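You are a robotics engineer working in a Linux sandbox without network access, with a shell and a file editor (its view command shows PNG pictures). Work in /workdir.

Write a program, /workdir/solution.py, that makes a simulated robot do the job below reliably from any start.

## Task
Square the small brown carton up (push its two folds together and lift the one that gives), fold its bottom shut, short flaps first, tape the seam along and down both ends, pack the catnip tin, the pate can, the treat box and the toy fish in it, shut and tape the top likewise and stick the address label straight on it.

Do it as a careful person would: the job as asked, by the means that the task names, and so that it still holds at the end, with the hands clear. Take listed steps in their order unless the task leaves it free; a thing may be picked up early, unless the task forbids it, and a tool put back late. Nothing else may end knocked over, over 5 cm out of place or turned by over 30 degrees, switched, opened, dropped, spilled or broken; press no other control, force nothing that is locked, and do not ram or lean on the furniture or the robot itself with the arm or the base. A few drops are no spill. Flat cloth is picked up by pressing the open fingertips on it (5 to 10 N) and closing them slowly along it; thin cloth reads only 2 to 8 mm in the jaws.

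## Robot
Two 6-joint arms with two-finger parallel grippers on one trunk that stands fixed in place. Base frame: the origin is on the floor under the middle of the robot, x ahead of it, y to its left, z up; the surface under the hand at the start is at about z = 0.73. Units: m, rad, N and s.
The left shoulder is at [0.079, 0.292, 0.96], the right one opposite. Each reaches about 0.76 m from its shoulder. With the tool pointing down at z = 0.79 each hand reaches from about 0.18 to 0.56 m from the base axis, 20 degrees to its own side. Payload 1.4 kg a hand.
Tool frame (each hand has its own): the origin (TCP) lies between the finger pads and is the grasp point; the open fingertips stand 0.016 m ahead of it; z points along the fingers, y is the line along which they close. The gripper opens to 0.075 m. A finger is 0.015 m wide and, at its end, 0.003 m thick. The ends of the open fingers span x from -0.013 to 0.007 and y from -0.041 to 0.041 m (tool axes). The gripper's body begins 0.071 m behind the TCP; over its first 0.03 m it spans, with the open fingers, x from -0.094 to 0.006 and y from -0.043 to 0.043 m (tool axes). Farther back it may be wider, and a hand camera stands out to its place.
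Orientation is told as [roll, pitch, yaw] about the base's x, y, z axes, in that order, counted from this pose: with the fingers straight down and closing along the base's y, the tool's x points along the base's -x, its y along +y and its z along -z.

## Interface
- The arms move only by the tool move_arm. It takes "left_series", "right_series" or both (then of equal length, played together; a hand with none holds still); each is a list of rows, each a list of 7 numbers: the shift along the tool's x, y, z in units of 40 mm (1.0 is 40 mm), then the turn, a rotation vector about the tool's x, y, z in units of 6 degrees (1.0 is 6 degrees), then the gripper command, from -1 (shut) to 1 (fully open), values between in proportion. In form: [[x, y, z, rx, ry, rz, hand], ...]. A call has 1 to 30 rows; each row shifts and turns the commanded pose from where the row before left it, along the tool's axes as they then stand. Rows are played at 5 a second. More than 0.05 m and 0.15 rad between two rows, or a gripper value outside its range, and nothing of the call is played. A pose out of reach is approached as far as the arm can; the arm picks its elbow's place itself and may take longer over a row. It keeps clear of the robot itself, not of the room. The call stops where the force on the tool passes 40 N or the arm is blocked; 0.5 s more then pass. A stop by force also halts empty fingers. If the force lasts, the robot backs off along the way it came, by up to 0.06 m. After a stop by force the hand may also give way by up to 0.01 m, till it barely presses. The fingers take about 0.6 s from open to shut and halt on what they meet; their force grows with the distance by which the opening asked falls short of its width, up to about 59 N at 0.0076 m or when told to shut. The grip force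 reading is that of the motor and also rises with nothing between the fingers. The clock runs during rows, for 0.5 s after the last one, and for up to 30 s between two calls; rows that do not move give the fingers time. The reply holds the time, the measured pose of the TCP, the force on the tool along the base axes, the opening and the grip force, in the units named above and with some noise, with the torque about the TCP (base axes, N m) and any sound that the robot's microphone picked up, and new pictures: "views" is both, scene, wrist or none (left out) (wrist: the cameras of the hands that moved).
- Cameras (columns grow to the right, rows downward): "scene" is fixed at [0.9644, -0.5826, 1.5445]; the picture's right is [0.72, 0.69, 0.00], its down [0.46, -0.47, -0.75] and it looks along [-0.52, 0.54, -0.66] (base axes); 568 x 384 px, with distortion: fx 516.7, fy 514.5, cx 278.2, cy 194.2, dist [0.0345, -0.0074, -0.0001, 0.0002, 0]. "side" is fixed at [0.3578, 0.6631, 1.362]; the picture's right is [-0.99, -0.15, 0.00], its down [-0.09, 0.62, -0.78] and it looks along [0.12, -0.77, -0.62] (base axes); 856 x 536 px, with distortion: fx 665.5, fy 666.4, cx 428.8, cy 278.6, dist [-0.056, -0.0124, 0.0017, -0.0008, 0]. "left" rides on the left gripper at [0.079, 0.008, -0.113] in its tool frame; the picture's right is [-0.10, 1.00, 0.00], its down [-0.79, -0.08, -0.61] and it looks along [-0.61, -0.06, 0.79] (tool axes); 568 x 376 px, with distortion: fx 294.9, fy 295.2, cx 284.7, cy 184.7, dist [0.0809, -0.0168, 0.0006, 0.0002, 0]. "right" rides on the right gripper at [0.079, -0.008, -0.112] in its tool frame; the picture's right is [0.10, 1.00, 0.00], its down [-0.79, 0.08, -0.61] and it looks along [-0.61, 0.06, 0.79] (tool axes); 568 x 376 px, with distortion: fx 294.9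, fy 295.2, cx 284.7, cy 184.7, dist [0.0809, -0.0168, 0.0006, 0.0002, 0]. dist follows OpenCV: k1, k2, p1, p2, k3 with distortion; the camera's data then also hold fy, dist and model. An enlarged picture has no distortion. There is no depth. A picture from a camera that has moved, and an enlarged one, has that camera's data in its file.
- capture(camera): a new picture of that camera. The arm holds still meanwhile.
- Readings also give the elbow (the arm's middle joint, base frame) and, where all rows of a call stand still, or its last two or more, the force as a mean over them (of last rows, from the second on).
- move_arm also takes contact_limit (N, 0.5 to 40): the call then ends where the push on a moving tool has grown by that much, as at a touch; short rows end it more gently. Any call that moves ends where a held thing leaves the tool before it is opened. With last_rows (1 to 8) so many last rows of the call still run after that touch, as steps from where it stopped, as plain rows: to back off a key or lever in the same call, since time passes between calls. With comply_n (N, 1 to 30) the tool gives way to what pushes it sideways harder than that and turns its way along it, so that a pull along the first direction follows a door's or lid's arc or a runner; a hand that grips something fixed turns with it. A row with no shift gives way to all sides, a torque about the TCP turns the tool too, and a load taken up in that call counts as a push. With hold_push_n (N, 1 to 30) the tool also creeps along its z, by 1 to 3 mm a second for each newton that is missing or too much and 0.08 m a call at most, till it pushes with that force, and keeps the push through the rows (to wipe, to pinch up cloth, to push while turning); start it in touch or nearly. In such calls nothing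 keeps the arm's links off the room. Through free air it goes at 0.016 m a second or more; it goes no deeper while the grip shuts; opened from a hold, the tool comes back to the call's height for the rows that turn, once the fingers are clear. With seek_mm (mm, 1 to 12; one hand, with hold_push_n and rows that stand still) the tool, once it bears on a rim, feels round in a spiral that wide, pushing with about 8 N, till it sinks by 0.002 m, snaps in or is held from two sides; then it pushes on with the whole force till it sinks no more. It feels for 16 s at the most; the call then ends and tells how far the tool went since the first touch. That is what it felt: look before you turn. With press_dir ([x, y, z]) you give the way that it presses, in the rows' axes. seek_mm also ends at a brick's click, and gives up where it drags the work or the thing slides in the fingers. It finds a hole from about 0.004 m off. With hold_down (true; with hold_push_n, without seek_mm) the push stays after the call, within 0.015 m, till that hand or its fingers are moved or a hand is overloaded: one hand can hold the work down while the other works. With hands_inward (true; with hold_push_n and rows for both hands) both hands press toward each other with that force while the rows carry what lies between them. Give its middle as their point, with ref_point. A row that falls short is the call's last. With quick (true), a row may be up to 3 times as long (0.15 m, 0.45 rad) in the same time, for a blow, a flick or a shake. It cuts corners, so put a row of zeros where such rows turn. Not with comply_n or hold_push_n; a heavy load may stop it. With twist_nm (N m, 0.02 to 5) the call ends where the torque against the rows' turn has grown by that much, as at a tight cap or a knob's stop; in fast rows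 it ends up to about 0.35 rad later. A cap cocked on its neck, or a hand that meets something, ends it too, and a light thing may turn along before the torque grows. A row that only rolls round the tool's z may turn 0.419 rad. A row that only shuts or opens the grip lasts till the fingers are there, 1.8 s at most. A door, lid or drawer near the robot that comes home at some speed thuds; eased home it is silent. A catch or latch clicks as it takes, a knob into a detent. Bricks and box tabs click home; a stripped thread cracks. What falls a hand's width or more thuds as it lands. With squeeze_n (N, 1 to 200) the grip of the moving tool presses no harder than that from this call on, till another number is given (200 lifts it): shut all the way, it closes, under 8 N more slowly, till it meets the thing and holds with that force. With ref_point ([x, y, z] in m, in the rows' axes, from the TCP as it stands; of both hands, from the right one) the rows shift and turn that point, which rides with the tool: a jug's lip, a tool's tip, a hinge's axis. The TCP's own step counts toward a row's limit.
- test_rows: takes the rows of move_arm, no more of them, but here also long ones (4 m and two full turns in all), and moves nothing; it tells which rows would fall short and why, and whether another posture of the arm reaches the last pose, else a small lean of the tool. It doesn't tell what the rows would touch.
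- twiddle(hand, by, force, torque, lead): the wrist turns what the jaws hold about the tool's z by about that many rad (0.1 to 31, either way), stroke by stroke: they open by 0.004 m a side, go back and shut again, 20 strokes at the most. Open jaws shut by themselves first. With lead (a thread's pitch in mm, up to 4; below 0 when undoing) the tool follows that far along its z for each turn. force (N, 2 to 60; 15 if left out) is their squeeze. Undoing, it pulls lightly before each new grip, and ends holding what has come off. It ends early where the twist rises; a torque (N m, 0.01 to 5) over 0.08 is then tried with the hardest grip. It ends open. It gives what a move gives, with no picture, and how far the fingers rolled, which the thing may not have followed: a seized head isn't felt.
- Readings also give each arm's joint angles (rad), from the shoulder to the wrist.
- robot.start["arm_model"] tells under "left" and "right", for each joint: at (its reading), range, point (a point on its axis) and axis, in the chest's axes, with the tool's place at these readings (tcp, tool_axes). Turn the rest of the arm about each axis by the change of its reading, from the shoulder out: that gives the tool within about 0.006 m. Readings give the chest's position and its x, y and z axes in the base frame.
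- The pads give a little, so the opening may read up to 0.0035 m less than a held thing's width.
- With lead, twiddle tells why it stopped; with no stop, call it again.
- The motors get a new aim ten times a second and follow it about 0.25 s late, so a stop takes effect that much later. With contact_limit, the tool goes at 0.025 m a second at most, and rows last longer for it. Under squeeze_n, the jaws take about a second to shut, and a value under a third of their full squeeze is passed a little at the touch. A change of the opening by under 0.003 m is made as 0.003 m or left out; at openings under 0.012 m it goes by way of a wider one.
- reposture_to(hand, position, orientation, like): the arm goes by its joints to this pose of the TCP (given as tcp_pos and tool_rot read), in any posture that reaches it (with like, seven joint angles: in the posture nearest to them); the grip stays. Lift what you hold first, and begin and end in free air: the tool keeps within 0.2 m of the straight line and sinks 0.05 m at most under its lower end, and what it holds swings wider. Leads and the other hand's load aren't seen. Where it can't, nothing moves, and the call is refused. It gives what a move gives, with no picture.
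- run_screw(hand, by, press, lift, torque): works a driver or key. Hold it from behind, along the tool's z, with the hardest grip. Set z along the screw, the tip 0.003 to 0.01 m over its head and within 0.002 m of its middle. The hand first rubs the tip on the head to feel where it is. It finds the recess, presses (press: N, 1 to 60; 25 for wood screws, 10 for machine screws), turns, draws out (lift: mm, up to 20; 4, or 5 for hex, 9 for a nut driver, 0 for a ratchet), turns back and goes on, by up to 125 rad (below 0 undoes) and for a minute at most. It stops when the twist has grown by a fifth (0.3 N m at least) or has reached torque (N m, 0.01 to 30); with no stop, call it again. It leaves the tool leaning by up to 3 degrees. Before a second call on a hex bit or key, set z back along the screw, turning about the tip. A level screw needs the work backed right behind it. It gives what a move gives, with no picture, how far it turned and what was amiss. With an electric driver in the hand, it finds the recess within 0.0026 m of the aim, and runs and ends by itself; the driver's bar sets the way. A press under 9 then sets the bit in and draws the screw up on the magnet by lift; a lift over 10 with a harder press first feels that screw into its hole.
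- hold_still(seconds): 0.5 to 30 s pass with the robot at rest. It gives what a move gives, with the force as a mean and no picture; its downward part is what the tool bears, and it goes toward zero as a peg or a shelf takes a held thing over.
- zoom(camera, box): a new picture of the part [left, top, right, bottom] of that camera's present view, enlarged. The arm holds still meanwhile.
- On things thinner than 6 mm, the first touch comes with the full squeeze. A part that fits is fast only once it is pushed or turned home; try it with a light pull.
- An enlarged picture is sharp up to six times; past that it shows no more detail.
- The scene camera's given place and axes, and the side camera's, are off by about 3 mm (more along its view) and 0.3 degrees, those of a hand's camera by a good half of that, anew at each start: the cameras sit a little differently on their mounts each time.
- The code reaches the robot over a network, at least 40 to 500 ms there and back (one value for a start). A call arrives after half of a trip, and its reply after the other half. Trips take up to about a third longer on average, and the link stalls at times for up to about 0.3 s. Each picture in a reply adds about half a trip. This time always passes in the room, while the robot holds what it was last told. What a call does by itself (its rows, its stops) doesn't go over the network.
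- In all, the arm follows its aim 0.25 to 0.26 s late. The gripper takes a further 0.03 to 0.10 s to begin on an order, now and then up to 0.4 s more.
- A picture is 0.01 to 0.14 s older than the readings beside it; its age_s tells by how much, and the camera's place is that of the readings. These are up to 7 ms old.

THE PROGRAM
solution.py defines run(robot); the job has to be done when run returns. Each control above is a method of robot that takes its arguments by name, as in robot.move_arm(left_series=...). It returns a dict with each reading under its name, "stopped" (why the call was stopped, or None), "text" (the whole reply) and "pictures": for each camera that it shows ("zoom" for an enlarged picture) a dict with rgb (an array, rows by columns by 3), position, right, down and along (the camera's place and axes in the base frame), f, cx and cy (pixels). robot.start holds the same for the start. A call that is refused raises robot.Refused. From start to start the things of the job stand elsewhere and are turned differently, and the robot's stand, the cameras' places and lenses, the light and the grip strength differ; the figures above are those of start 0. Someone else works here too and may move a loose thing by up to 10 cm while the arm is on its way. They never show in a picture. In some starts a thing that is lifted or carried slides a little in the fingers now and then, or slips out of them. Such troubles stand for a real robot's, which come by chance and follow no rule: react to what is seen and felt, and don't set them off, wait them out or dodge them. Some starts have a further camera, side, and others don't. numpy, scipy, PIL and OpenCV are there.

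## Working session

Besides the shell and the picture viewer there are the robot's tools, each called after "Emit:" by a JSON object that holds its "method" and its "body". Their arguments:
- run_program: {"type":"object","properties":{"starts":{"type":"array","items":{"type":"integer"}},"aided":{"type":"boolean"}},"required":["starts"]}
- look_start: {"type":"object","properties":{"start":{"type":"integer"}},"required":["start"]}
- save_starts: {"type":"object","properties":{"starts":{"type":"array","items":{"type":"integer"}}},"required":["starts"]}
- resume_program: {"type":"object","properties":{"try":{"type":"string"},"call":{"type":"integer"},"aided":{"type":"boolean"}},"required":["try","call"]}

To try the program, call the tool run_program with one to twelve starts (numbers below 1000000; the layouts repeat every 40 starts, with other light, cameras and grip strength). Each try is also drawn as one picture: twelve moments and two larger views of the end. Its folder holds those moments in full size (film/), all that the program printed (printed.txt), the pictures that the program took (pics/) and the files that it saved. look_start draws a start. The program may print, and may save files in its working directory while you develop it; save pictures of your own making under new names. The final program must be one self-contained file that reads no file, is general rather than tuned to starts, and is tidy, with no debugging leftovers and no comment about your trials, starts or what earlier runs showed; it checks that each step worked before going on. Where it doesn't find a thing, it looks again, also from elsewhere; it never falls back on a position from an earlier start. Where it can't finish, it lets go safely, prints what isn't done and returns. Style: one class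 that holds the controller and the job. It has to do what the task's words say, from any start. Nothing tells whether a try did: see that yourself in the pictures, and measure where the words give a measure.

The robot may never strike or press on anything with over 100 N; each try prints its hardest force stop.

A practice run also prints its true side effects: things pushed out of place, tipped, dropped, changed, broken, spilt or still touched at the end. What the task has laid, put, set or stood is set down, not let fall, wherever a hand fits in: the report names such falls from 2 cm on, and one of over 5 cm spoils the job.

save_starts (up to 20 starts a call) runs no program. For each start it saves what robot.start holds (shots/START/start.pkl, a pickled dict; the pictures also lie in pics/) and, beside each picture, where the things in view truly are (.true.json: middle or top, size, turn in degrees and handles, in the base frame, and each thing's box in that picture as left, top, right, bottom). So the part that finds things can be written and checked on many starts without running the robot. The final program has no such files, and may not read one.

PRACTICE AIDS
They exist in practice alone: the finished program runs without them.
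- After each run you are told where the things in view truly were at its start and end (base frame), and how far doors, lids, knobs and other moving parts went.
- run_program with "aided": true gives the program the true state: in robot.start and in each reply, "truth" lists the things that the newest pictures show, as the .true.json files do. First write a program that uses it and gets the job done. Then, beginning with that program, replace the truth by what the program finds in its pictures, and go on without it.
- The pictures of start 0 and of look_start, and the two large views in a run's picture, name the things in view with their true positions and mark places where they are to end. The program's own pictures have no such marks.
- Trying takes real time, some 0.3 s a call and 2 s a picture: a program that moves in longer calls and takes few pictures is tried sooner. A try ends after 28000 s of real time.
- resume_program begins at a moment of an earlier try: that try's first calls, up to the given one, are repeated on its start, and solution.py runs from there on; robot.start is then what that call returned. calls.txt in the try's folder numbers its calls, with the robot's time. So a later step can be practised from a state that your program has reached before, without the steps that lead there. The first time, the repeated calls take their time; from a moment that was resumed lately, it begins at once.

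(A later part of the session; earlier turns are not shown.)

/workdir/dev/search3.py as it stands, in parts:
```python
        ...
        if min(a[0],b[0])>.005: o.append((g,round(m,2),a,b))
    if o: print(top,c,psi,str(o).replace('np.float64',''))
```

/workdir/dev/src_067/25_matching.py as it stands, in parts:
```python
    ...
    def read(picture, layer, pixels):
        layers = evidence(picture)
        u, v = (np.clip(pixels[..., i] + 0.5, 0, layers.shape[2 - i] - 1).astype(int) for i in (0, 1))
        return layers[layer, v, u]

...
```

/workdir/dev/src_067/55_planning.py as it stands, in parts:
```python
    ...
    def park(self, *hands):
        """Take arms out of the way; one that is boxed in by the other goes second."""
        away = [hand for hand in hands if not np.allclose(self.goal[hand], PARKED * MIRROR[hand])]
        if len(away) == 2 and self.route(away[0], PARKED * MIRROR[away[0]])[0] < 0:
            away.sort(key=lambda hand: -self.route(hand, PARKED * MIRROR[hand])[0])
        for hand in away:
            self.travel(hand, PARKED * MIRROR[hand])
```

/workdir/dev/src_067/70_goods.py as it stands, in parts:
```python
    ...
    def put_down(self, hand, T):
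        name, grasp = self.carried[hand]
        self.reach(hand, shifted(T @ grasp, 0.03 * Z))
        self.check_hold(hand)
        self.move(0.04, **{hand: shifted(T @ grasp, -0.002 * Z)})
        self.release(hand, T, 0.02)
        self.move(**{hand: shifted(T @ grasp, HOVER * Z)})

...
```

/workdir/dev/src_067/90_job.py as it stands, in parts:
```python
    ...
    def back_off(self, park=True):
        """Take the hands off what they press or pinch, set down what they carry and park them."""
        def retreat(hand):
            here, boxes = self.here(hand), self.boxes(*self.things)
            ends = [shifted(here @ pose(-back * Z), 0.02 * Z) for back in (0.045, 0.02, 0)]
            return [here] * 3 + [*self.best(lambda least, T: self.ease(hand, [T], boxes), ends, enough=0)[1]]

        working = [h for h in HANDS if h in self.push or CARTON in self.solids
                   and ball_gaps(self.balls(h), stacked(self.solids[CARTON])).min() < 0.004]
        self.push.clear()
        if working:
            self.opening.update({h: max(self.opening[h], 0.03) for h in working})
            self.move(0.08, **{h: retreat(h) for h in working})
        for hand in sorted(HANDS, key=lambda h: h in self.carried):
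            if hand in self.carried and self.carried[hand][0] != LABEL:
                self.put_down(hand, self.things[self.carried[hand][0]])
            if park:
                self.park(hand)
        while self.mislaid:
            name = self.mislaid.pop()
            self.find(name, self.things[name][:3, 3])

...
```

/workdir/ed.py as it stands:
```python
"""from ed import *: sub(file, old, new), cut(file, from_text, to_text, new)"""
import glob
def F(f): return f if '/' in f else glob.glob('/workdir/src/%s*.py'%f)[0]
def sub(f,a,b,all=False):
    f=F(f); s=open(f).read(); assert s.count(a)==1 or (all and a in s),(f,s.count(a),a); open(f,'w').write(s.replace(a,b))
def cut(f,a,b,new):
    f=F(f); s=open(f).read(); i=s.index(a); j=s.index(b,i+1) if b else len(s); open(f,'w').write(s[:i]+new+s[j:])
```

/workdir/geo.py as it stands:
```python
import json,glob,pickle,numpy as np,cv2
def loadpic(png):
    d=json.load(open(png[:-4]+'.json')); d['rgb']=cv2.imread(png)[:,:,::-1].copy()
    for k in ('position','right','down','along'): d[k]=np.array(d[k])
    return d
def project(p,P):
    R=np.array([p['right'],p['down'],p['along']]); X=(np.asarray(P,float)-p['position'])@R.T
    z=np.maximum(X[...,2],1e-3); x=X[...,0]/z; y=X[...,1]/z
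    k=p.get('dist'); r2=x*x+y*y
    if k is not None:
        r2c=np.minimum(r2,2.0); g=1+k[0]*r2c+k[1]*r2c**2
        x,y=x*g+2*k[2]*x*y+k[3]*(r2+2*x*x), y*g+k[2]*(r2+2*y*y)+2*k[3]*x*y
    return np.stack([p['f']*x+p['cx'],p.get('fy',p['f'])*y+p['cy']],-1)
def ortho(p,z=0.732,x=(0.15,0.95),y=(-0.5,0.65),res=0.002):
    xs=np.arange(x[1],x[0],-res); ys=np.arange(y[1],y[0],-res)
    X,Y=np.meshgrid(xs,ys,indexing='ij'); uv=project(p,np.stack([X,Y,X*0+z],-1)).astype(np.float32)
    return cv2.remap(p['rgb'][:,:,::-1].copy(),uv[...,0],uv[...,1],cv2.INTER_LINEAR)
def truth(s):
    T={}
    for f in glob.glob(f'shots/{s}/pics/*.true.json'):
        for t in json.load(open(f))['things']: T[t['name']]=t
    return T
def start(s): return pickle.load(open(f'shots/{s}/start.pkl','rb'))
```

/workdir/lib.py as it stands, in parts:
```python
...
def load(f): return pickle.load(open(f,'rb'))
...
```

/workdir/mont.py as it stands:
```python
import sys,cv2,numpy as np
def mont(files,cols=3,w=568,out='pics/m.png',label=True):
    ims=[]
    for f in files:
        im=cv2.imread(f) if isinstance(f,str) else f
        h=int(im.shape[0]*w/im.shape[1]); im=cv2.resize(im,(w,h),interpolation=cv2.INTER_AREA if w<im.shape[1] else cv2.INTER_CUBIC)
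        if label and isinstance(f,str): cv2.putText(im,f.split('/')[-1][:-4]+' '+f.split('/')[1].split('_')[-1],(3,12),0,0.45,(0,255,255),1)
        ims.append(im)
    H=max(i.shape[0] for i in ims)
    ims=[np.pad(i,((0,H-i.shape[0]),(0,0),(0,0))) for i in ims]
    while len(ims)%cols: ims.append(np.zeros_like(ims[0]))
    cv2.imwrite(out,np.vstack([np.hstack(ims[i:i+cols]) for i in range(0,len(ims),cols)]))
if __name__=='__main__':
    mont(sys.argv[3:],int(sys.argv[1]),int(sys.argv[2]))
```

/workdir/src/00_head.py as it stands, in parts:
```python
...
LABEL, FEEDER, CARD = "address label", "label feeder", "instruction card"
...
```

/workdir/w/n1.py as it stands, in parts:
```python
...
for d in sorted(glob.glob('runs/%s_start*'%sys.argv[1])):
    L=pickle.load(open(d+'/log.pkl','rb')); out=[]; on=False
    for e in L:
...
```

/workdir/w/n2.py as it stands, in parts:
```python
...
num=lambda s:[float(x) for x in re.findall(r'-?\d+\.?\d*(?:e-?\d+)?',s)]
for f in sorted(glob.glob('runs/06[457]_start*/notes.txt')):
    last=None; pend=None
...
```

```bash
cd /workdir && cat w/k4.py | head -30; cat mock.py | head -60; sed 's/np.float64//g' /tmp/mock_25.txt | cut -c1-150 | grep -A14 "^stick_label"
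```

```text
from w.st import *
import sys,time
def mocked(n,ck):
    s=Packer.__new__(Packer); s.__dict__.update(load('/tmp/mock%d/ck_%d.pkl'%(n,ck))); s.note=lambda *a:print(*a); s.robot=Stub(); return s
if __name__=='__main__':
  ims=[]
  for n in (31,16):
    s=mocked(n,14); ims.append(plan_view(s,title=str(n))); label=s.things[LABEL]; print(n,label[:3,3],np.degrees(yaw_of(label)))
    for but in ((LABEL,),(LABEL,CARTON)):
      boxes=s.boxes(*but)
      def plan(pitch, skew, flip):
            T = shifted(label @ label_grasp(skew, pitch, flip), -0.003 * Z)
            return [shifted(T, -0.04 * heading(yaw_of(label) + skew)), T, shifted(T, 0.09 * Z)]
      for hand in HANDS:
        for flip in (1,-1):
            s.opening[hand]=.05
            print(but,hand,flip,[round(float(max(s.ease(hand,plan(p,sk,flip),boxes) for p in (.15,.3,.45,.6))),2) for sk in (-1.5,-1.2,-.9,-.6,-.3,0,.3,.6,.9,1.2,1.5)])
    for hand in HANDS:
        for flip in (1,-1): t=time.time(); print('lay',hand,flip,[round(float(s.laying_plan(hand,sk,flip)[0]),2) for sk in (-1.5,-1.2,-.9,-.6,-.3,0,.3,.6,.9,1.2,1.5)],round(time.time()-t))
  cv2.imwrite('pics/m.png',np.hstack(ims))
"""Kinematic stand-in for smoke tests: python3 mock.py [start]"""
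import sys,os,runpy,copy
from kin import *
import geo
class Mock:
    class Refused(Exception): pass
    def __init__(s,n):
        s.start=geo.start(n); L=geo.pickle.load(open('/workdir/w/layouts.pkl','rb'))[n]; s.start['layout']=L; s.truth=list(L['truth'].values()); s.start['truth']=s.truth
        s.T={h:read_pose(s.start,h) for h in SIDES}; s.g={h:1 for h in SIDES}; s.t=0; s.n=0
    def reply(s,pics=()):
        s.n+=1
        r={'stopped':None,'text':'','time':s.t,'truth':s.truth,'pictures':{c:dict(s.start['pictures'][c if c!='zoom' else 'scene']) for c in pics}}
        for h in SIDES:
            T=s.T[h]; q=ik(h,T); g=SIGN[h]
            r.update({h+'_tcp_pos':T[:3,3].tolist(),h+'_tool_rot':Rotation.from_matrix(T[:3,:3]@DOWN).as_euler('xyz').tolist(),h+'_contact_force':[0,0,0],h+'_torque':[0,0,0],h+'_opening':(s.g[h]+1)*.0375,h+'_grasp_force':0,h+'_joint angles':[-g*q[0],q[1],0,q[2],q[3],np.pi/2+g*q[4],-g*q[5]]})
        return r
    def move_arm(s,left_series=None,right_series=None,views=None,**k):
        if left_series and right_series: assert len(left_series)==len(right_series)
        for h,S in zip(SIDES,(left_series,right_series)):
            if S is None: continue
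            assert 1<=len(S)<=30; worst=9
            for r in S:
                r=np.array(r); m=3 if k.get('quick') else 1
                assert np.linalg.norm(r[:3])*.04<=.05*m and np.linalg.norm(r[3:6])*np.radians(6)<=.15*m and abs(r[6])<=1,r
                s.T[h]=s.T[h]@pose(r[:3]*.04,rot(r[3:6]*np.radians(6))); s.g[h]=r[6]
                q=ik(h,s.T[h])
                if margin(q)<worst: worst,wq,wp=margin(q),q,s.T[h][:3,3]
            if worst<0: print('  mock: call',s.n+1,h,'out of range',wq.round(2),wp.round(3))
        s.t+=len(left_series or right_series)*.2+.7
        return s.reply([h for h,S in zip(SIDES,(left_series,right_series)) if S and views in('wrist','both')]+(['scene'] if views in('scene','both') else []))
    def reposture_to(s,hand,position,orientation,**k): s.T[hand]=pose(position,Rotation.from_euler("xyz",orientation).as_matrix()@DOWN); return s.reply()
    def hold_still(s,seconds): s.t+=seconds; return s.reply()
    def capture(s,camera): return {'pictures':s.reply([camera])['pictures'],'truth':s.truth}
    def zoom(s,camera,box): return {'pictures':s.reply(['zoom'])['pictures'],'truth':s.truth}
if __name__=='__main__':
    m=Mock(int(sys.argv[1]) if len(sys.argv)>1 else 0); d='/tmp/mock'+''.join(sys.argv[1:2]); os.makedirs(d,exist_ok=True); os.chdir(d)
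    G=runpy.run_path('/workdir/solution.py'); G.get('Packer',Mock).fit_arms=lambda s,x: setattr(s,'grid_shift',np.zeros(3))
    if G.get('STATE'): m.T=G['pickle'].loads(G['zlib'].decompress(G['base64'].b64decode(G['STATE'])))['command']
    G['run'](m); print('mock ok',m.n,'calls',round(m.t),'s')
stick_label
  544 pick label 0.51 [0.3, -0.3, 1] left
  552 pick lay 0.45 [0.432 0.034 0.837] [0.3, 0.3, 1.6]
  566 travel left room -0.027782178494162372
  566 TROUBLE the left arm finds no free way require < travel < park < park < back_off < achieve
  567 travel left room -0.027782178494162372
                      ~~~~~~~~~~~~~~^^
  File "/workdir/solution.py", line 2607, in see_label
    if MOCK: s.see_carton(); return s.things[LABEL][2,3]>.82
             ~~~~~~~~~~~~^^
  File "/workdir/solution.py", line 2593, in see_carton
    if MOCK: s.park(*[h for h in HANDS if h not in s.carried])
             ~~~~~~^^^^^^^^^^^^^^^^^^^^^^^^^^^^^^^^^^^^^^^^^^^
  File "/workdir/solution.py", line 2577, in park
    Dev.park(s,h)
```

```bash
cd /workdir && cat > /tmp/e.py <<'EOF'
from ed import *
sub('90','''        for hand in sorted(HANDS, key=lambda h: h in self.carried):
            if hand in self.carried and self.carried[hand][0] != LABEL:
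                self.put_down(hand, self.things[self.carried[hand][0]])
            if park:
                self.park(hand)
''','''        self.park(*(h for h in HANDS if park and h not in self.carried))
        for hand, (name, _) in list(self.carried.items()):
            if name != LABEL:
                self.put_down(hand, self.things[name])
        self.park(*HANDS * park)
''')
EOF
./r /tmp/e.py; cat src/70_goods.py src/65_seeing.py
```

```text
    # ------------------------------------------------------------ carrying things

    def remember(self, name, T):
        self.things[name] = T
        self.solids[name] = (carton_panels(T, self.shear, self.flaps) if name == CARTON
                             else [(T @ pose(middle), vec(*half)) for middle, half in PARTS[name]])

    @contextlib.contextmanager
    def as_if_holding(self, hand, name, grasp):
        real, self.carried = self.carried, {**self.carried, hand: (name, grasp)}
        try:
            yield
        finally:
            self.carried = real

    def check_hold(self, hand):
        name, grasp = self.carried[hand]
        if self.jaws(hand) < GRIPPED[name] / 2:
            T = self.here(hand) @ inverse(grasp)
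            del self.carried[hand]
            self.remember(name, level(*T[:2, 3], self.things[name][2, 3], yaw_of(T)))
            self.mislaid.append(name)
            raise RuntimeError(f"the {name} is not in the hand")

    def pick_up(self, hand, name, grasp):
        """Take a thing, after a last look at it from close by."""
        expected = self.things[name]
        self.park(OTHER[hand])
        self.reach(hand, shifted(expected @ grasp, HOVER * Z))
        self.see(name, hand)
        distance, angle = apart(expected, self.things[name])
        require(distance < 0.015 and angle < 0.25, f"the {name} is not where it was")
        target = self.things[name] @ grasp
        self.reach(hand, shifted(target, 0.035 * Z), 0.003)
        self.move(0.03, **{hand: target})
        self.settle(hand, tries=2)
        self.grip(SOFT_SQUEEZE, **{hand: 0.0})
        if name == GUN:
            self.grip(**{hand: 0.0})
        self.carried[hand] = name, grasp
        del self.solids[name]
        self.move(0.06, **{hand: shifted(target, 0.03 * Z)})
        self.check_hold(hand)

    def put_down(self, hand, T):
        name, grasp = self.carried[hand]
        self.reach(hand, shifted(T @ grasp, 0.03 * Z))
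        self.check_hold(hand)
        self.move(0.04, **{hand: shifted(T @ grasp, -0.002 * Z)})
        self.release(hand, T, 0.02)
        self.move(**{hand: shifted(T @ grasp, HOVER * Z)})

    def release(self, hand, T, play):
        name, _ = self.carried.pop(hand)
        self.remember(name, T)
        self.stay(hand)
        self.grip(**{hand: GRIPPED[name] + play})

    # ------------------------------------------------------------ the goods

    def packing_grasp(self, name, T):
        """How easily the right hand takes a thing at T in the way that packing needs, and that grasp."""
        self.opening[RIGHT] = GRIPPED[name] + 0.022
        boxes = self.boxes(name)
        grasps = [grasp_on(name, yaw, STOWAGE[name][3]) for yaw in grasp_yaws(name)]
        ease, (grasp,) = self.best(lambda least, G: self.ease(RIGHT, hovering(T @ G), boxes, least=least), grasps, enough=0.7)
        return ease, grasp

    def is_aside(self, name):
        T = self.things[name]
        return T[1, 3] < min(-0.29, self.side - 0.73) and self.packing_grasp(name, T)[0] > 0.35

    def set_aside(self, name):
        """Take one of the goods to a free place on the right, or else nearer to the right arm."""
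        T, boxes = self.things[name], self.boxes(name)
        self.opening = dict.fromkeys(HANDS, GRIPPED[name] + 0.022)

        def rate(least, hand, askew, lean, tilt, yaw):
            quality = 1 - 0.4 * (hand == LEFT) - 0.4 * abs(askew) - 0.8 * abs(lean) - 0.15 * abs(tilt)
            poses = hovering(T @ grasp_on(name, yaw + askew, tilt, lean))
            return quality * min(1, self.ease(hand, poses, boxes, least=0.45 * max(least, 0)) / 0.45)

        ease, (hand, askew, lean, tilt, yaw) = self.best(
            rate, (RIGHT, LEFT), (0,) if name in ROUND else (0, 0.35, -0.35), (0, 0.2, -0.2, 0.35, -0.35)[:5 if name == FISH else 3],
            (0, -0.2, 0.2, -0.4, -0.55, -0.7, -0.8, -0.88), grasp_yaws(name), enough=0.88)
        self.note("pick", name, hand, round(ease, 2), [askew, lean, tilt, yaw])  #dev
        if ease < 0.1:
            return self.rake(name)
        grasp, aligned = grasp_on(name, yaw + askew, tilt, lean), grasp_on(name, yaw, tilt)
        edge = min(-0.31, self.side - 0.75)
        spots = sorted(itertools.product(np.arange(self.front + 0.05, 0.65, 0.03), np.arange(-0.7, 0.3, 0.03)),
                       key=lambda spot: np.hypot(spot[0] - 0.34, spot[1] + 0.45) + 2 * max(0, spot[1] - edge))
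        others = self.boxes("table", name)

        def rate_place(least, spot, turn):
            place = level(*spot, MAT, yaw_of(T) + turn)
            room = min(ball_gaps(placed(place, outline(*SIZE[name][:2], 0.005)), others).min() / 0.04 - 0.4,
                       1 if spot[1] < edge else 0.2)
            room = room if room <= least else min(room, self.ease(hand, hovering(place @ aligned), boxes, least=least))
            return room if room <= max(least, 0.3) else min(room, max(self.packing_grasp(name, place)[0], 0.3))

        room, (spot, turn) = self.best(rate_place, spots, (0, -0.5, 0.5, -1, 1, -1.5, 1.5), enough=0.55)
        self.note("pick", "spot", round(room, 2), vec(*spot), turn)  #dev
        require(room > 0, f"there is no free place for the {name}")
        self.pick_up(hand, name, grasp)
        self.carried[hand] = name, aligned
        self.put_down(hand, level(*spot, MAT, yaw_of(T) + turn))

    def rake(self, name):
        """Draw a thing that cannot be gripped nearer, with the fingertips over its far edge."""
        T = self.things[name]
        hand = LEFT if T[1, 3] > 0 else RIGHT
        self.opening[hand] = 0.0
        outward = np.arctan2(T[1, 3] - 0.3 * SIGN[hand], T[0, 3] - 0.06)
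        top = apply(T, vec(-0.018 * (name == BOX) * np.sign(T[:3, 0] @ heading(outward)), 0, SIZE[name][2] - 0.008))

        def plan(beyond, tilt, roll):
            on = level(*top, outward) @ tool(beyond * X, X * np.sin(tilt) - Z * np.cos(tilt), Y) @ level(0, 0, 0, roll)
            return [shifted(on, 0.03 * Z), on, shifted(on, -0.1 * heading(outward))]

        above, on, drawn = plan(*self.pick(hand, plan, (0.045, 0.035, 0.028, 0.02, 0.01, 0), (0.6, 0.8, 0.9, 1.0, 1.1),
                                           (0, 0.75, -0.75), but=(name,), enough=0.15))
        self.park(OTHER[hand])
        self.reach(hand, above)
        self.push[hand] = -3 * Z, TIP * Z
        self.move(0.04, **{hand: on})
        self.move(0.04, **{hand: drawn})
        self.push.clear()
        self.move(**{hand: shifted(drawn, HOVER * Z)})
        self.remember(name, shifted(T, -0.08 * heading(outward)))
        self.see(name, hand)

    def clear_mat(self):
        for name in sorted(SIZE, key=lambda name: np.linalg.norm(self.things[name][:2, 3] - (0.06, -0.3))):
            self.achieve(lambda: self.is_aside(name), lambda: self.set_aside(name), tries=6, park=False)

    def way_out(self, T, slide):
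        """Poses of the right hand that lead up out of the carton from T, each nudged to where it has most room."""
        boxes, scale = self.boxes("table"), vec(1, 1, 0, 8, 8, 8)

        def nudged(T, x):
            return pose(T[:3, 3] + (x * scale)[:3], rot((x * scale)[3:]) @ T[:3, :3])

        def misfit(x, T):
            q = self.posture(RIGHT, nudged(T, x))
            room = np.r_[ball_gaps(self.balls(RIGHT, q), boxes).min(0), joint_margins(q) / 8]
            return np.r_[np.maximum(1 - room / EASY_GAP, 0) ** 2, 20 * x]

        way = [T, shifted(T, 0.003 * Z - slide), shifted(T, 0.02 * Z - slide)]
        while way[-1][2, 3] < MAT + 0.235:
            T = shifted(way[-1], 0.02 * Z)
            way.append(nudged(T, least_squares(misfit, np.zeros(6), args=(T,), x_scale=0.005, max_nfev=12).x))
        self.note("pick", "way", [round(self.ease(RIGHT, [T], self.boxes(*SIZE)), 2) for T in way])  #dev
        return way

    def packing_ease(self, K, least):
        return self.ease(RIGHT, [T for name in STOWAGE for T in hovering(K @ stowed(name)[1])], self.boxes(CARTON, *SIZE), least=least)

    def stow(self, name):
        """Set one of the goods down on its place in the carton."""
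        self.bring_carton(self.packing_ease, *PACKING_PLACE)
        ease, grasp = self.packing_grasp(name, self.things[name])
        if ease < 0.1:
            return self.set_aside(name)
        self.pick_up(RIGHT, name, grasp)
        K = self.things[CARTON]
        self.see_carton()
        require(apart(K, self.things[CARTON])[0] < 0.02, "the carton is not where it was")
        place, target = (self.things[CARTON] @ T for T in stowed(name))
        way = self.way_out(target, STOWAGE[name][2] * K[:3, 0])
        self.reach(RIGHT, way[-1])
        self.check_hold(RIGHT)
        for stretch in (way[:7:-1], way[7:3:-1], way[3::-1]):
            self.settle(RIGHT, within=0.0025, tries=2)
            self.move(0.06, right=stretch)
            self.err("stow", RIGHT)  #dev
            require(np.linalg.norm(self.lag(RIGHT)) < 0.014, "the hand does not get into the carton")
        self.snap("in", K[:3, 3] + .1 * Z, .45, ("scene",))  #dev
        self.release(RIGHT, place, 0.01)
        self.move(0.08, right=way[1:])

    def is_packed(self, name):
        return all(abs(apply(inverse(self.things[CARTON]), self.things[name][:3, 3])) < (LENGTH / 2, WIDTH / 2, 0.06))

    def spread_flaps(self):
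        def spreading_ease(K, least):
            return 1.3 * min(self.straddling_plan(K, hand, pair, SPREADING, least / 1.3)[0] for hand in HANDS)

        pair = SHORT if self.flaps[0, SHORT::2].max() > -0.3 else LONG
        self.bring_carton(spreading_ease, *PACKING_PLACE)
        self.spread_pair(pair)

    def pack(self):
        """Bend the flaps outward, so that the hand fits in, and set the goods down inside."""
        self.achieve(lambda: self.see_carton() and self.flaps[0].max() < -0.3, self.spread_flaps, tries=6)
        for name in STOWAGE:
            self.achieve(lambda: self.is_packed(name), lambda: self.stow(name), tries=6)

    # ------------------------------------------------------------ seeing where things are

    def screens(self, *but):
        """The faces of the tall things, which may hide others."""
        faces = [face for name in (CARD, FEEDER) if name in self.things and name not in but
                 for face in posed(self.things[name], looks_of(name))]
        if CARTON in self.things and CARTON not in but:
            faces += carton_looks(self.things[CARTON], self.shear, self.flaps)
        return faces

    def tiles(self, near, radius, height, yaws):
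        """Guesses 0.1 m apart that cover the table within this radius."""
        steps = np.arange(-8, 9) * 0.1
        spots = [np.add(near[:2], step) for step in itertools.product(steps, steps) if np.hypot(*step) <= radius]
        return [level(x, y, height, yaw) for x, y in spots for yaw in yaws
                if self.front - 0.05 < x < self.front + 0.6 and -0.8 < y < self.side + 0.05]

    def search(self, name, pictures, near, radius):
        """Whether these pictures show a thing within this radius; if so, it is remembered."""
        yaws = SQUARE * np.arange({TIN: 1, CAN: 1, BOX: 2, CARD: 1}.get(name, 4))
        guesses = self.tiles(near, radius, MAT + GUN_HEIGHT * (name == GUN), yaws)
        return self.recognise(name, pictures, guesses, 0.05, SQUARE / 2)

    def recognise(self, name, pictures, guesses, reach, turn, needed=RECOGNISED):
        taken = [self.things[other][:3, 3] for other in ROUND if other != name and other in self.things]
        score, T = locate(pictures, looks_of(name), guesses, reach, turn * (name not in ROUND), self.screens(name), taken)
        self.note("see", name, round(score, 2), T[:2, 3], round(np.degrees(yaw_of(T))))  #dev
        if score > needed:
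            self.remember(name, T)
            if name == FEEDER:
                self.remember(LABEL, T @ ON_FEEDER)
        return score > needed

    def survey(self):
        """Calibrate, and find the mat's edges and everything on it."""
        pictures = self.calibrate()
        xs, ys = np.arange(0.05, 0.8, 0.004), np.arange(-0.6, 0.8, 0.004)
        plane = np.stack(np.broadcast_arrays(xs[:, None], ys, MAT), -1)
        mat = sum(cv2.remap(mat_mask(p["rgb"]) & ~p["hidden"], np.float32(project(p, plane)), None, cv2.INTER_NEAREST)
                  for p in pictures) >= 2
        self.front, self.side = xs[mat.sum(1) > 60].min(), ys[mat.sum(0) > 25].max()
        self.solids["table"] = [(pose((self.front + 0.415, self.side - 0.725, MAT - 0.02)), vec(0.44, 0.735, 0.02))]
        self.note("mat", self.front, self.side); self.record("survey", None, pictures)  #dev
        middle = vec(self.front + 0.25, self.side - 0.35, MAT)
        for name in (CARD, FEEDER, GUN, *SIZE):
            if not self.search(name, pictures, middle, 0.55):
                self.find(name, middle)
        self.gun_home = self.things[GUN]
        self.find_carton(pictures, middle, [(ON_LONG_WALL, self.shear)])

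    def see(self, name, hand):
        """Look at a thing from where the hand is, and go looking for it if it is not there."""
        pictures, opening = [self.look(hand)], self.opening[hand]
        self.record("see", name, pictures)  #dev
        if not self.recognise(name, pictures, [self.things[name]], 0.012, 0.25):
            self.find(name, self.things[name][:3, 3])
            self.park(OTHER[hand])
            self.opening[hand] = opening

    def find(self, name, near):
        """Look for a thing round the place where it should be, and then all over the table."""
        pictures = []
        for spot in [near, near] + [vec(self.front + 0.2, self.side - aside, MAT) for aside in (0.65, 0.9, 0.4, 0.15)]:
            pictures.append(self.look_at(spot, 0.12, screens=self.screens(name), earlier=pictures))
            self.record("find", name, pictures)  #dev
            if self.search(name, pictures, spot, 0.15 if len(pictures) == 1 else 0.3):
                return
        raise RuntimeError(f"the {name} is nowhere to be seen")

    def see_carton(self):
        """Bring the carton's pose and shape up to date."""
        if not self.carton_seen:
            pictures, K = self.views(), self.things[CARTON]
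            self.pictures = pictures
            self.record("carton", None, pictures)  #dev
            bases = {(stance, half): K @ level(0, 0, 0, half * np.pi) @ inverse(stance_pose(stance, self.shear, self.flaps))
                     for stance in STANCES for half in (0, 1)}
            stance, half = max(bases, key=lambda key: bases[key][2, 2] - 0.01 * key[1])
            guess = level(*K[:2, 3], MAT, yaw_of(bases[stance, half]))
            fit = fit_carton(pictures, [guess], 0.1, 0.5, stance, self.shear, np.roll(self.flaps, 2 * half, axis=1), self.screens(CARTON))
            confirmed = self.carried and fit[0] > GLIMPSED and np.less(apart(K, fit[1]), (0.008, 0.07)).all()
            if not confirmed and not self.accept_carton(CERTAIN, *fit):
                shapes = [(stance, SQUARE) for stance in STANCES] + [(ON_LONG_WALL, shear) for shear in (FLAT, 0.5, 1.0)]
                self.find_carton(pictures, K[:3, 3], shapes[:1 if self.flaps.min() > 1.2 else 4 if self.flaps.max() > 1.5 else 7])
        self.carton_seen = True
        return True

    def find_carton(self, pictures, near, shapes):
        """Try these stances and shears all round a place, with further pictures until the fit is good."""
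        guesses = self.tiles(near, 0.3, MAT, SQUARE * np.arange(4))
        for needed in np.linspace(CERTAIN, RECOGNISED, 3):
            fit = max((fit_carton(pictures, guesses, 0.05, SQUARE / 2, *shape, self.flaps, self.screens(CARTON))
                       for shape in shapes), key=lambda fit: fit[0])
            if self.accept_carton(needed, *fit):
                return
            self.pictures = pictures = [*pictures, self.look_at(fit[1][:3, 3] if fit[0] > 0.4 else near, 0.2, earlier=pictures)]
        raise RuntimeError("the carton is not recognised")

    def accept_carton(self, needed, score, K, shear, flaps):
        self.note("see carton", round(score, 2), K[:3, 3], "yaw %.0f up %.0f shear %.0f" % (np.degrees(yaw_of(K)), K[2, 2], np.degrees(shear)), np.degrees(flaps[0]).round())  #dev
        if score > needed:
            self.shear, self.flaps = shear, flaps
            self.remember(CARTON, K)
        return score > needed

    def see_tape(self):
        """Whether both long flaps are browner near the seam than farther out, all along it."""
        self.see_carton()
        spots = apply(self.things[CARTON] @ SEAM, list(itertools.product(np.linspace(-0.09, 0.09, 10), (-0.012, 0.012), (0,))))
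        beside = spots + np.outer(np.resize((-0.04, 0.04), len(spots)), self.things[CARTON][:3, 1])
        contrast = np.array([brownness(picture, spots) - brownness(picture, beside) for picture in self.pictures])
        self.note("tape", *[(100 * np.nan_to_num(c)).astype(int) for c in contrast])  #dev
        return (contrast > 0.07).any(0).mean() > 0.75

    def see_label(self):
        """Whether the label lies on the carton's top."""
        self.see_carton()
        guesses = [self.things[CARTON] @ SEAM @ pose((x, y, 0)) for x in (-0.03, 0.03) for y in (-0.03, 0.03)]
        return self.recognise(LABEL, self.pictures, guesses, 0.03, 0.5, CERTAIN + 0.05)

    def label_waits(self):
        """Whether the label lies on its feeder."""
        T = self.things[FEEDER] @ ON_FEEDER
        pictures = [self.look_at(T[:3, 3], 0.08, self.screens(FEEDER))]
        self.record("label", None, pictures)  #dev
        self.park(*HANDS)
        return self.recognise(LABEL, pictures, [T], 0.02, 0.3, CERTAIN)

    def see_gun_in_hand(self):
        """The gun may have swivelled between the pads under its own weight."""
        pads = pose(self.carried[LEFT][1][:3, 3], rot(SQUARE * X))
        pictures, guess = [self.look(LEFT)], self.here(LEFT) @ inverse(self.carried[LEFT][1]) @ pads
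        self.record("grip", guess, pictures)  #dev
        faces = posed(inverse(pads), looks_of(GUN))
        score, T = max((align(pictures, faces, guess @ pose(slide * X), 0, 0.25, 0.001, ())
                        for slide in np.linspace(-0.004, 0.004, 9)), key=lambda fit: fit[0])
        self.note("see grip", round(score, 2), np.degrees(apart(guess, T)[1]).round(1))  #dev
        if score > GLIMPSED and apart(guess, T)[1] > 0.085:
            self.carried[LEFT] = GUN, pads @ inverse(T) @ self.here(LEFT)
```

```bash
cd /workdir && cat src/25_matching.py; sed -n 1,70p src/60_looking.py
```

```text
# ---------------------------------------------------------------- finding things in pictures
# A thing's looks are flat convex faces: corners, colour, and how much each side counts as an edge.

def oval(x, y, z, half_length, half_width, count=12):
    return np.array([vec(x, y, z) + (half_length, half_width, 0) * heading(a) for a in np.arange(count) * 2 * np.pi / count])


def oblong(x, y, z, half_length, half_width):
    return vec(x, y, z) + np.array([(1, 1, 0), (-1, 1, 0), (-1, -1, 0), (1, -1, 0)]) * (half_length, half_width, 0)


def prism(top, height, colour, top_colour):
    foot = top - height * Z
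    sides = [(np.array([top[i], foot[i], foot[i - 1], top[i - 1]]), colour, (0.5 * (len(top) == 4), 0.7, 0, 0))
             for i in range(len(top))]
    return [(top, top_colour, 1)] + sides


def looks_of(name):
    if name == FISH:
        tail = np.array([(-0.016, 0, 0.014), (-0.036, 0.014, 0.014), (-0.036, -0.014, 0.014)])
        return [(oval(0.0095, 0, 0.011, 0.028, 0.018), "cyan", 1), (tail, "cyan", 1)]
    if name in SIZE:
        length, width, height = SIZE[name]
        top = (oblong if name == BOX else oval)(0, 0, height, length / 2, width / 2)
        return prism(top, height, *{TIN: ("green", "steel"), CAN: ("purple", "steel"), BOX: ("orange", "orange")}[name])
    if name == GUN:
        return [*prism(oblong(0.007, 0, 0.015, 0.063, 0.01), 0.03, "red", "red"),
                *prism(oval(0.128, 0.027, 0.025, 0.054, 0.054, 20), 0.046, "tape", "tape"),
                (oval(0.128, 0.027, 0.0265, 0.038, 0.038, 20), "red", 1)]
    if name == LABEL:
        return [(oblong(0, 0, 0, 0.057, 0.038), "white", 1)]
    if name == FEEDER:
        return prism(oblong(0, 0, 0.073, 0.057, 0.059), 0.073, "slate", "slate") + posed(ON_FEEDER, looks_of(LABEL))
    return [(np.array([(0, 0.21, 0), (0, -0.21, 0), (0.135, -0.21, 0.27), (0.135, 0.21, 0.27)]), "white", (1, 0.5, 0, 0.5))]


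def carton_looks(K, shear, flaps):
    faces = []
    for (T, half), angle in zip(carton_panels(K, shear, flaps), [None] * 4 + list(flaps.flat)):
        corners = apply(T, oblong(0, 0, 0, half[0] + 0.001, half[2])[:, (0, 2, 1)])
        corners = np.roll(corners, 2 * (len(faces) >= 8), axis=0)
        weights = (0, 0.5, 0, 0.5) if angle is None else (angle != SQUARE, 0.6, min(abs(angle), 1), 0.6)
        faces.append((corners, "board", weights))
    return faces


def posed(T, faces):
    return [(apply(T, corners), *rest) for corners, *rest in faces]


def radius_of(faces):
    corners = np.vstack([face[0] for face in faces])
    return np.sqrt(2 * np.mean(corners[:, :2] ** 2))


def in_view(picture, points):
    height, width = picture["hidden"].shape
    u, v = project(picture, points).astype(int).T
    return ~picture["hidden"][np.clip(v, 0, height - 1), np.clip(u, 0, width - 1)]


def hidden_by(picture, bodies):
    """Mask of the picture's rim and of the pixels behind these convex groups of balls."""
    mask, camera = np.ones(picture["rgb"].shape[:2], np.uint8), picture["pose"]
    mask[2:-2, 2:-2] = 0
    ring = oval(0, 0, 0, 1, 1, 8) @ camera[:3, :3].T
    for balls in bodies:
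        points = (balls[:, None, :3] + (balls[:, None, 3:] + 0.003) * ring).reshape(-1, 3)
        points = points[(points - camera[:3, 3]) @ camera[:3, 2] > 0.01]
        if len(points):
            cv2.fillConvexPoly(mask, cv2.convexHull(project(picture, points).astype(np.int32)), 1)
    return mask > 0


def edge_distances(rgb):
    """For each direction, the distance from every pixel to the nearest edge that runs that way."""
    tone = cv2.GaussianBlur(np.log(rgb.astype(np.float32) + 25), (0, 0), 1.0)
    gx, gy = (cv2.Sobel(tone, cv2.CV_32F, *order) * 125 for order in ((1, 0), (0, 1)))
    edges = cv2.Canny(gx.astype(np.int16), gy.astype(np.int16), 22, 40, L2gradient=True) > 0
    sine, cosine = (cv2.GaussianBlur(term.sum(2), (0, 0), 1.0) for term in (2 * gx * gy, gx * gx - gy * gy))
    runs = np.arctan2(sine, cosine) / 2 + SQUARE
    return [cv2.distanceTransform(np.uint8(~edges | (abs(wrap(runs - way, np.pi)) > 0.25)), cv2.DIST_L2, 3)
            for way in np.arange(DIRECTIONS) * np.pi / DIRECTIONS]


def evidence(picture):
    """Layers of a picture: edge distances in quarter pixels, then how well each colour fits. Unseen pixels hold 255."""
    if "layers" not in picture:
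        hue, sat, val = cv2.split(cv2.cvtColor(cv2.GaussianBlur(picture["rgb"] * picture["tint"], (0, 0), 0.8), cv2.COLOR_RGB2HSV))
        colours = [(abs(wrap(hue - sum(hues) / 2, 360)) <= np.ptp(hues) / 2) & (sats[0] <= sat) & (sat <= sats[1]) & (val >= least)
                   for hues, sats, least in COLOURS.values()]
        glare = picture["rgb"].max(2) > 248
        layers = np.uint8([np.minimum(4 * d, 250) for d in edge_distances(picture["rgb"])]
                          + [cv2.GaussianBlur(np.float32(np.maximum(250 * c, 110 * glare)), (0, 0), 1) for c in colours])
        layers[:, picture["hidden"]] = 255
        picture["layers"] = layers
    return picture["layers"]


def brownness(picture, points):
    """How much less blue than red the picture is at these points; not a number where they are not seen."""
    pixels = np.float32(project(picture, points))[None]
    red, _, blue = cv2.remap(cv2.blur(picture["rgb"], (3, 3)), pixels, None, cv2.INTER_LINEAR)[0].T + 5.0
    return np.where(in_view(picture, points), np.log(red / blue), np.nan)


def covered(eye, points, faces):
    """Which points have one of the faces between them and the eye."""
    hidden, sights = np.zeros(len(points), bool), points - eye
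    for corners, *_ in faces:
        sides = np.cross(corners - eye, np.roll(corners, -1, 0) - eye)
        normal = unit(sides.sum(0))
        depth = normal @ (corners[0] - eye)
        hidden |= (sights @ sides.T * depth > 0).all(1) & (sights @ normal * np.sign(depth) > abs(depth) + 0.001)
    return hidden


def probes(faces, spacing):
    """Pieces of the faces' sides: middle, run, weight as an edge, the middle of the face and its colour's layer."""
    sides = np.array([np.r_[a, b - a, weight, corners.mean(0), DIRECTIONS + list(COLOURS).index(colour)]
                      for corners, colour, weights in faces
                      for a, b, weight in zip(corners, np.roll(corners, -1, 0), np.resize(weights, len(corners)))])
    counts = np.ceil(np.linalg.norm(sides[:, 3:6], axis=1) / spacing).astype(int)
    sides[:, 3:6] /= counts[:, None]
    pieces = np.repeat(sides, counts, axis=0)
    steps = np.concatenate([np.arange(count) + 0.5 for count in counts])
    return pieces[:, :3] + steps[:, None] * pieces[:, 3:6], pieces[:, 3:6], pieces[:, 6], pieces[:, 7:10], pieces[:, 10].astype(int)


def tally(pictures, faces, motions, blur, screens=()):
    """For each motion of the faces: the length of their edges that the pictures bear out, and that is in view;
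    then likewise the area that has the right colour. Edges may be off by about `blur`.

    A small part always counts as seen and wrong, so that a mere glimpse is not trusted.
    """
    points, runs, weights, middles, colours = probes(faces, max(0.008, 4 * blur))
    inner = middles + (points - middles) * np.resize((0.85, 0.4, 0.68), len(points))[:, None]
    doubt = 0, weights @ np.linalg.norm(runs, axis=1), 0, np.linalg.norm(np.cross(points - middles, runs), axis=1).sum() / 3
    counts, each = np.outer(doubt, [0.06] * len(motions)), motions[:, :3].transpose(0, 2, 1)

    def read(picture, layer, pixels):
        layers = evidence(picture)
        u, v = (np.clip(pixels[..., i] + 0.5, 0, layers.shape[2 - i] - 1).astype(int) for i in (0, 1))
        return layers[layer, v, u]

    def pixels_of(picture, points):
        return project(picture, points @ each[:, :3] + each[:, 3:])

    for picture in pictures:
        eye = picture["pose"][:3, 3]
        on_edge, on_face = ~covered(eye, np.vstack([points, inner]), [*faces, *screens]).reshape(2, -1)
        on_edge &= weights > 0
        sights = (points - eye) / np.linalg.norm(points - eye, axis=1)[:, None]
        lengths = (weights * np.linalg.norm(np.cross(sights, runs), axis=1))[on_edge]
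        areas = abs(np.cross(points - middles, runs) * sights).sum(1)[on_face] / 2
        pixels = pixels_of(picture, points[on_edge])
        ways = pixels_of(picture, (points + runs / 10)[on_edge]) - pixels
        gaps = read(picture, np.round(np.arctan2(ways[..., 1], ways[..., 0]) * DIRECTIONS / np.pi).astype(int) % DIRECTIONS, pixels)
        fits = read(picture, colours[on_face], pixels_of(picture, inner[on_face]))
        slack = 4 * np.hypot(1.2, blur * picture["f"] / np.linalg.norm(points.mean(0) - eye))
        counts += [(gaps < 255) / (1 + (gaps / slack) ** 2) @ lengths, (gaps < 255) @ lengths,
                   (fits < 255) * fits / 250 @ areas, (fits < 255) @ areas]
    return counts


def align(pictures, faces, T, reach, turn, step, screens, taken=()):
    """The best score, from 0 to 1, and pose of faces that may be slid and turned in the x-y plane of their frame T."""
    radius = radius_of(faces)
    shifts, turns = (np.linspace(-span, span, 1 + 2 * int(np.ceil(span / size))) for span, size in ((reach, step), (turn, step / radius)))
    offsets = np.array(list(itertools.product(shifts, shifts, turns)))
    poses = np.tile(np.eye(4), (len(offsets), 1, 1))
    poses[:, :2, 3], poses[:, :3, :3] = offsets[:, :2], Rotation.from_rotvec(offsets[:, 2:] * Z).as_matrix()
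    found, length, fitting, area = tally(pictures, posed(T, faces), T @ poses @ inverse(T), 0.6 * step + 0.0003, screens)
    scores = (found / length) ** 0.6 * (fitting / area) ** 0.4
    for spot in taken:
        scores *= np.linalg.norm(apply(T, poses[:, :3, 3]) - spot, axis=1) > 0.03
    return scores.max(), T @ poses[np.argmax(scores)]


def best_views(pictures, faces, count):
    """The pictures that show most of the faces, from nearest by."""
    points = probes(faces, 0.05)[0]

    def worth(picture):
        sight = points.mean(0) - picture["pose"][:3, 3]
        return in_view(picture, points).mean() ** 3 * (0.3 - unit(sight)[2]) / (0.3 + np.linalg.norm(sight))

    return sorted(pictures, key=worth)[-count:] if len(pictures) > count else pictures


def locate(pictures, faces, guesses, reach, turn, screens=(), taken=()):
    """The best score and pose of a thing within this reach and turn of one of the guesses, off the spots that are taken."""
    fits, radius = [(0, T) for T in guesses], radius_of(faces)
    for step, kept in zip(np.geomspace(min(reach / 3, max(0.01, radius / 6)), 0.0006, 4), (len(fits), 8, 3, 1)):
        fits = [align(best_views(pictures, posed(T, faces), 4), faces, T, reach, turn, step, screens, taken)
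                for _, T in sorted(fits, key=lambda fit: -fit[0])[:kept]]
        reach, turn = step, min(turn, step / radius)
    return fits[0]


def stance_pose(stance, shear, flaps):
    """The carton's pose over a point of the mat as it rests on either end, on a long wall or on a short one."""
    R = (np.eye(3), rot(np.pi * X), rot(SQUARE * X), rot(SQUARE * X) @ rot(-shear * Z))[stance]
    return pose(-box_corners(carton_panels(pose(R=R), shear, flaps))[..., 2].min() * Z, R)


def fit_carton(pictures, guesses, reach, turn, stance, shear, expected, screens):
    """The score, pose, shear and flap angles of the carton, which should have about this shear and these angles."""
    def looks(shear, flaps):
        return carton_looks(stance_pose(stance, shear, expected), shear, flaps)

    def merit(index, angle):
        faces = looks(shear, np.where(np.arange(8).reshape(2, 4) == index, angle, flaps))
        found, length, fitting, area = tally(pictures, posed(T, faces), np.eye(4)[None], 0.002, screens)[:, 0]
        return found - 0.45 * length + 15 * (fitting - area) - 0.15 * min(abs(angle - expected[0, index]), 0.4)

    flaps = expected.copy()
    _, T = locate(pictures, looks(shear, flaps), guesses, reach, turn, screens)
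    pictures = best_views(pictures, posed(T, looks(shear, flaps)), 4)
    for step in (0.15, 0.05, 0.02):
        shears = shear + step * np.arange(-2, 3) if shear > 0.2 and expected.max() < 1.5 else [shear]
        _, T, shear = max(((*align(pictures, looks(angle, flaps), T, 0.16 * step, step / 2, 0.04 * step, screens), angle)
                           for angle in np.maximum(shears, FLAT)), key=lambda fit: fit[0])
        for index in (3, 1, 2, 0) if stance == UPRIGHT and expected[0].min() < 1.5 else ():
            angles = np.arange(-0.8, 1.9, 0.06) if step > 0.02 else flaps[0, index] + step * np.arange(-5, 6)
            flaps[0, index] = max(angles, key=lambda angle: merit(index, angle))
    score, T = align(pictures, looks(shear, flaps), T, 0.002, 0.01, 0.0006, screens)
    return score, T @ stance_pose(stance, shear, expected), shear, flaps

    # ------------------------------------------------------------ looking and calibrating

    def look(self, hand):
        """A picture of a hand's camera with its true pose and the part that the arms hide."""
        self.stay(hand, views="wrist")
        picture = dict(self.reply["pictures"][hand], pose=self.here(hand) @ self.mount[hand], tint=self.tint[hand])
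        own, other = placed(self.here(hand), hand_balls(hand, self.jaws(hand))), self.balls(OTHER[hand])
        picture["hidden"] = hidden_by(picture, [own[:18:2], own[1:18:2], own[12:29], *np.split(other, (HAND_BALLS, -LINK_BALLS, -2))])
        picture["id"] = hand, self.robot.shots[hand]  #dev
        return picture

    def views(self):
        """A picture from each free hand, parked and with its fingers shut."""
        free = [hand for hand in HANDS if hand not in self.carried]
        self.park(*free)
        self.opening.update(dict.fromkeys(free, 0.0))
        return [self.look(hand) for hand in free]

    def look_at(self, middle, radius, screens=(), earlier=()):
        """A picture of a level disc from where a free hand sees it best, and from elsewhere than the earlier ones."""
        points, boxes = np.vstack([middle, oval(*middle, radius, radius)]), self.boxes()
        free = [hand for hand in HANDS if hand not in self.carried]
        self.opening.update(dict.fromkeys(free, 0.0))
        arms = {hand: [self.balls(OTHER[hand])] for hand in free}

        def rate(least, hand, q):
            T = chain(hand, q * MIRROR[hand])[0]
            camera = T @ self.mount[hand]
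            eye = camera[:3, 3]
            worth = (0.3 + unit(eye - middle)[2]) / (0.6 + np.linalg.norm(eye - middle))
            worth *= min([1] + [np.linalg.norm(eye - picture["pose"][:3, 3]) / 0.12 for picture in earlier])
            if worth > least:
                seen = in_view(dict(self.lens[hand], pose=camera), points)
                worth *= np.mean(seen & ~covered(eye, points, screens) if worth * seen.mean() ** 2 > least else seen) ** 2
            return worth if worth <= least or self.ease(hand, [T], boxes, arms[hand], 0.7) > 0.7 else -np.inf

        _, (hand, q) = self.best(rate, free, np.random.default_rng(len(earlier)).uniform(*LOOKING_RANGE, (3000, 6)), enough=np.inf)
        self.travel(hand, self.solve(hand, chain(hand, q * MIRROR[hand])[0]))
        return self.look(hand)

    def calibrate(self):
        """Look over the bench from many postures and fit each arm's errors to the mat's grid."""
        self.opening = {h: 0.0 for h in HANDS}
        sights, pictures = {h: [] for h in HANDS}, {h: [] for h in HANDS}
        for left, right in zip([*SURVEY, PARKED], [*SURVEY[::-1], PARKED]):
            self.turn_joints(left=left, right=right * MIRROR[RIGHT])
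            for hand in HANDS:
                self.lens[hand] = picture = self.look(hand)
                pictures[hand].append((self.joints(hand), picture))
                found = left is not PARKED and pose_on_grid(picture, picture["pose"], self.here(hand)[:3, 3])
                if found:
                    sights[hand].append((self.joints(hand), *found))
        require(min(map(len, sights.values())) >= 4, "the mat's grid is not seen well enough to calibrate the arms")
        self.fit_arms(sights)
        for hand in HANDS:
            mat = np.median(np.vstack([p["rgb"][mat_mask(p["rgb"]) > 0] for _, p in pictures[hand]]), axis=0)
            self.tint[hand] = np.float32(MAT_TINT * mat[1] / mat)
        return [dict(picture, pose=true_pose(h, q, self.errors[h]) @ self.mount[h], tint=self.tint[h])
                for h in HANDS for q, picture in pictures[h]]

    def fit_arms(self, sights):
        slips = [(camera @ inverse(self.mount[h]) - chain(h, q)[0])[:2, 3] for h in HANDS for q, camera, _ in sights[h]]
        self.grid_shift = np.r_[np.angle(np.exp(2j * np.pi / GRID * np.array(slips)).sum(0)) * GRID / (2 * np.pi), 0]
        for hand in HANDS:
            self.errors[hand], self.mount[hand] = fit_arm(hand, sights[hand], self.mount[hand], self.grid_shift)
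            self.note("calibration", hand, len(sights[hand]), (self.errors[hand] * 1000).round(), self.grid_shift, np.array([np.linalg.norm(wrap((true_pose(hand, q, self.errors[hand]) - c @ inverse(self.mount[hand]))[:3, 3], GRID)) * 1000 for q, c, _ in sights[hand]]).round(1))  #dev
```

```bash
cd /workdir && cat > w/n3.py <<'EOF'
import sys,glob,pickle,re
from lib import *
for d in sorted(glob.glob('runs/0[6-9]*_start*')):
    try: N=open(d+'/notes.txt').read().split('\n')
    except: continue
    L=None
    for i,l in enumerate(N):
        if 'TROUBLE' in l and 'not in the hand' in l:
            L=L or pickle.load(open(d+'/log.pkl','rb')); n=int(l[1:].split()[0])
            e=[e for e in L if e['n']<=n and e['r'].get('stopped')]
            e=e[-1] if e and e[-1]['n']>n-4 else [e for e in L if e['n']<=n][-1]
            h=e['moved'][0] if e['moved'] else 'right'
            see=[re.sub(r'\s+',' ',x.split('] ',1)[1]) for x in N[i:i+14] if ' see ' in x and 'carton' not in x][:2]
            print(d[5:],n,l.split('TROUBLE the ')[1].split(' is')[0],'stow' if 'stow' in l else 'aside',np.round(e['r'][h+'_tcp_pos'],2),see)
EOF
./r w/n3.py
```

```text
062_start26 96 toy fish aside [ 0.44 -0.17  0.78] ['see toy fish 0.69 [ 0.434 -0.184] -176', 'see toy fish 0.33 [ 0.447 -0.187] 179']
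062_start26 113 toy fish aside [ 0.42 -0.18  0.77] ['see toy fish 0.71 [ 0.433 -0.184] -175', 'see toy fish 0.35 [ 0.437 -0.186] -169']
062_start26 129 toy fish aside [ 0.42 -0.18  0.77] ['see toy fish 0.71 [ 0.433 -0.184] -176', 'see toy fish 0.38 [ 0.435 -0.185] -170']
062_start26 144 toy fish aside [ 0.42 -0.18  0.77] ['see toy fish 0.7 [ 0.433 -0.183] -175', 'see toy fish 0.37 [ 0.436 -0.185] -170']
062_start26 158 toy fish aside [ 0.43 -0.18  0.78] ['see toy fish 0.7 [ 0.433 -0.185] -174', 'see toy fish 0.35 [ 0.434 -0.186] -172']
062_start26 172 toy fish aside [ 0.43 -0.18  0.78] ['see toy fish 0.7 [ 0.434 -0.185] -173']
062_start6 96 treat box aside [ 0.57 -0.1   0.79] ['see treat box 0.48 [ 0.575 -0.112] 90', 'see treat box 0.55 [ 0.575 -0.112] 90']
063_start22 53 catnip tin aside [ 0.35 -0.45  0.79] ['see catnip tin 0.25 [ 0.211 -0.529] 0', 'see catnip tin 0.62 [ 0.328 -0.26 ] 0']
063_start22 82 pate can aside [ 0.34 -0.25  0.79] ['see pate can 0.54 [ 0.349 -0.259] 0', 'see pate can 0.67 [ 0.352 -0.261] 0']
063_start26 53 catnip tin aside [ 0.26 -0.11  0.79] ['see catnip tin 0.67 [ 0.252 -0.119] 0', 'see catnip tin 0.71 [ 0.252 -0.117] 0']
064_start10 71 pate can aside [ 0.43 -0.44  0.79] ['see pate can 0.69 [ 0.445 -0.301] 0', 'see catnip tin 0.75 [ 0.398 -0.116] 0']
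064_start13 429 toy fish stow [ 0.58 -0.42  0.8 ] ['see toy fish 0.77 [ 0.561 -0.415] 64', 'see toy fish 0.77 [ 0.559 -0.414] 66']
064_start22 559 pate can stow [ 0.44 -0.49  0.92] ['see pate can 0.68 [ 0.478 -0.606] 0', 'see pate can 0.78 [ 0.482 -0.606] 0']
065_start25 479 treat box stow [ 0.51 -0.24  1.03] ['see treat box 0.56 [ 0.536 -0.284] 40', 'see treat box 0.75 [ 0.535 -0.285] 40']
065_start41 480 toy fish stow [ 0.52 -0.3   0.97] ['see toy fish 0.79 [ 0.568 -0.392] -56', 'see toy fish 0.55 [ 0.568 -0.393] -61']
067_start14 418 treat box stow [ 0.52 -0.39  0.92] ['see treat box 0.76 [ 0.482 -0.456] 75', 'see treat box 0.65 [ 0.483 -0.456] 75']
067_start14 438 treat box stow [ 0.46 -0.12  0.98] ['see treat box 0.64 [ 0.519 -0.178] -59', 'see treat box 0.0 [ 0.493 -0.169] -83']
067_start19 443 treat box stow [0.35 0.23 1.28] ['see treat box 0.58 [ 0.429 -0.486] 72', 'see treat box 0.73 [ 0.429 -0.488] 71']
067_start19 502 pate can stow [0.36 0.23 1.28] ['see pate can 0.73 [ 0.346 -0.465] 0', 'see pate can 0.73 [ 0.347 -0.467] 0']
067_start9 492 pate can stow [ 0.41 -0.36  0.83] ['see pate can 0.28 [ 0.501 -0.402] 0', 'see pate can 0.26 [ 0.498 -0.398] 0']
```

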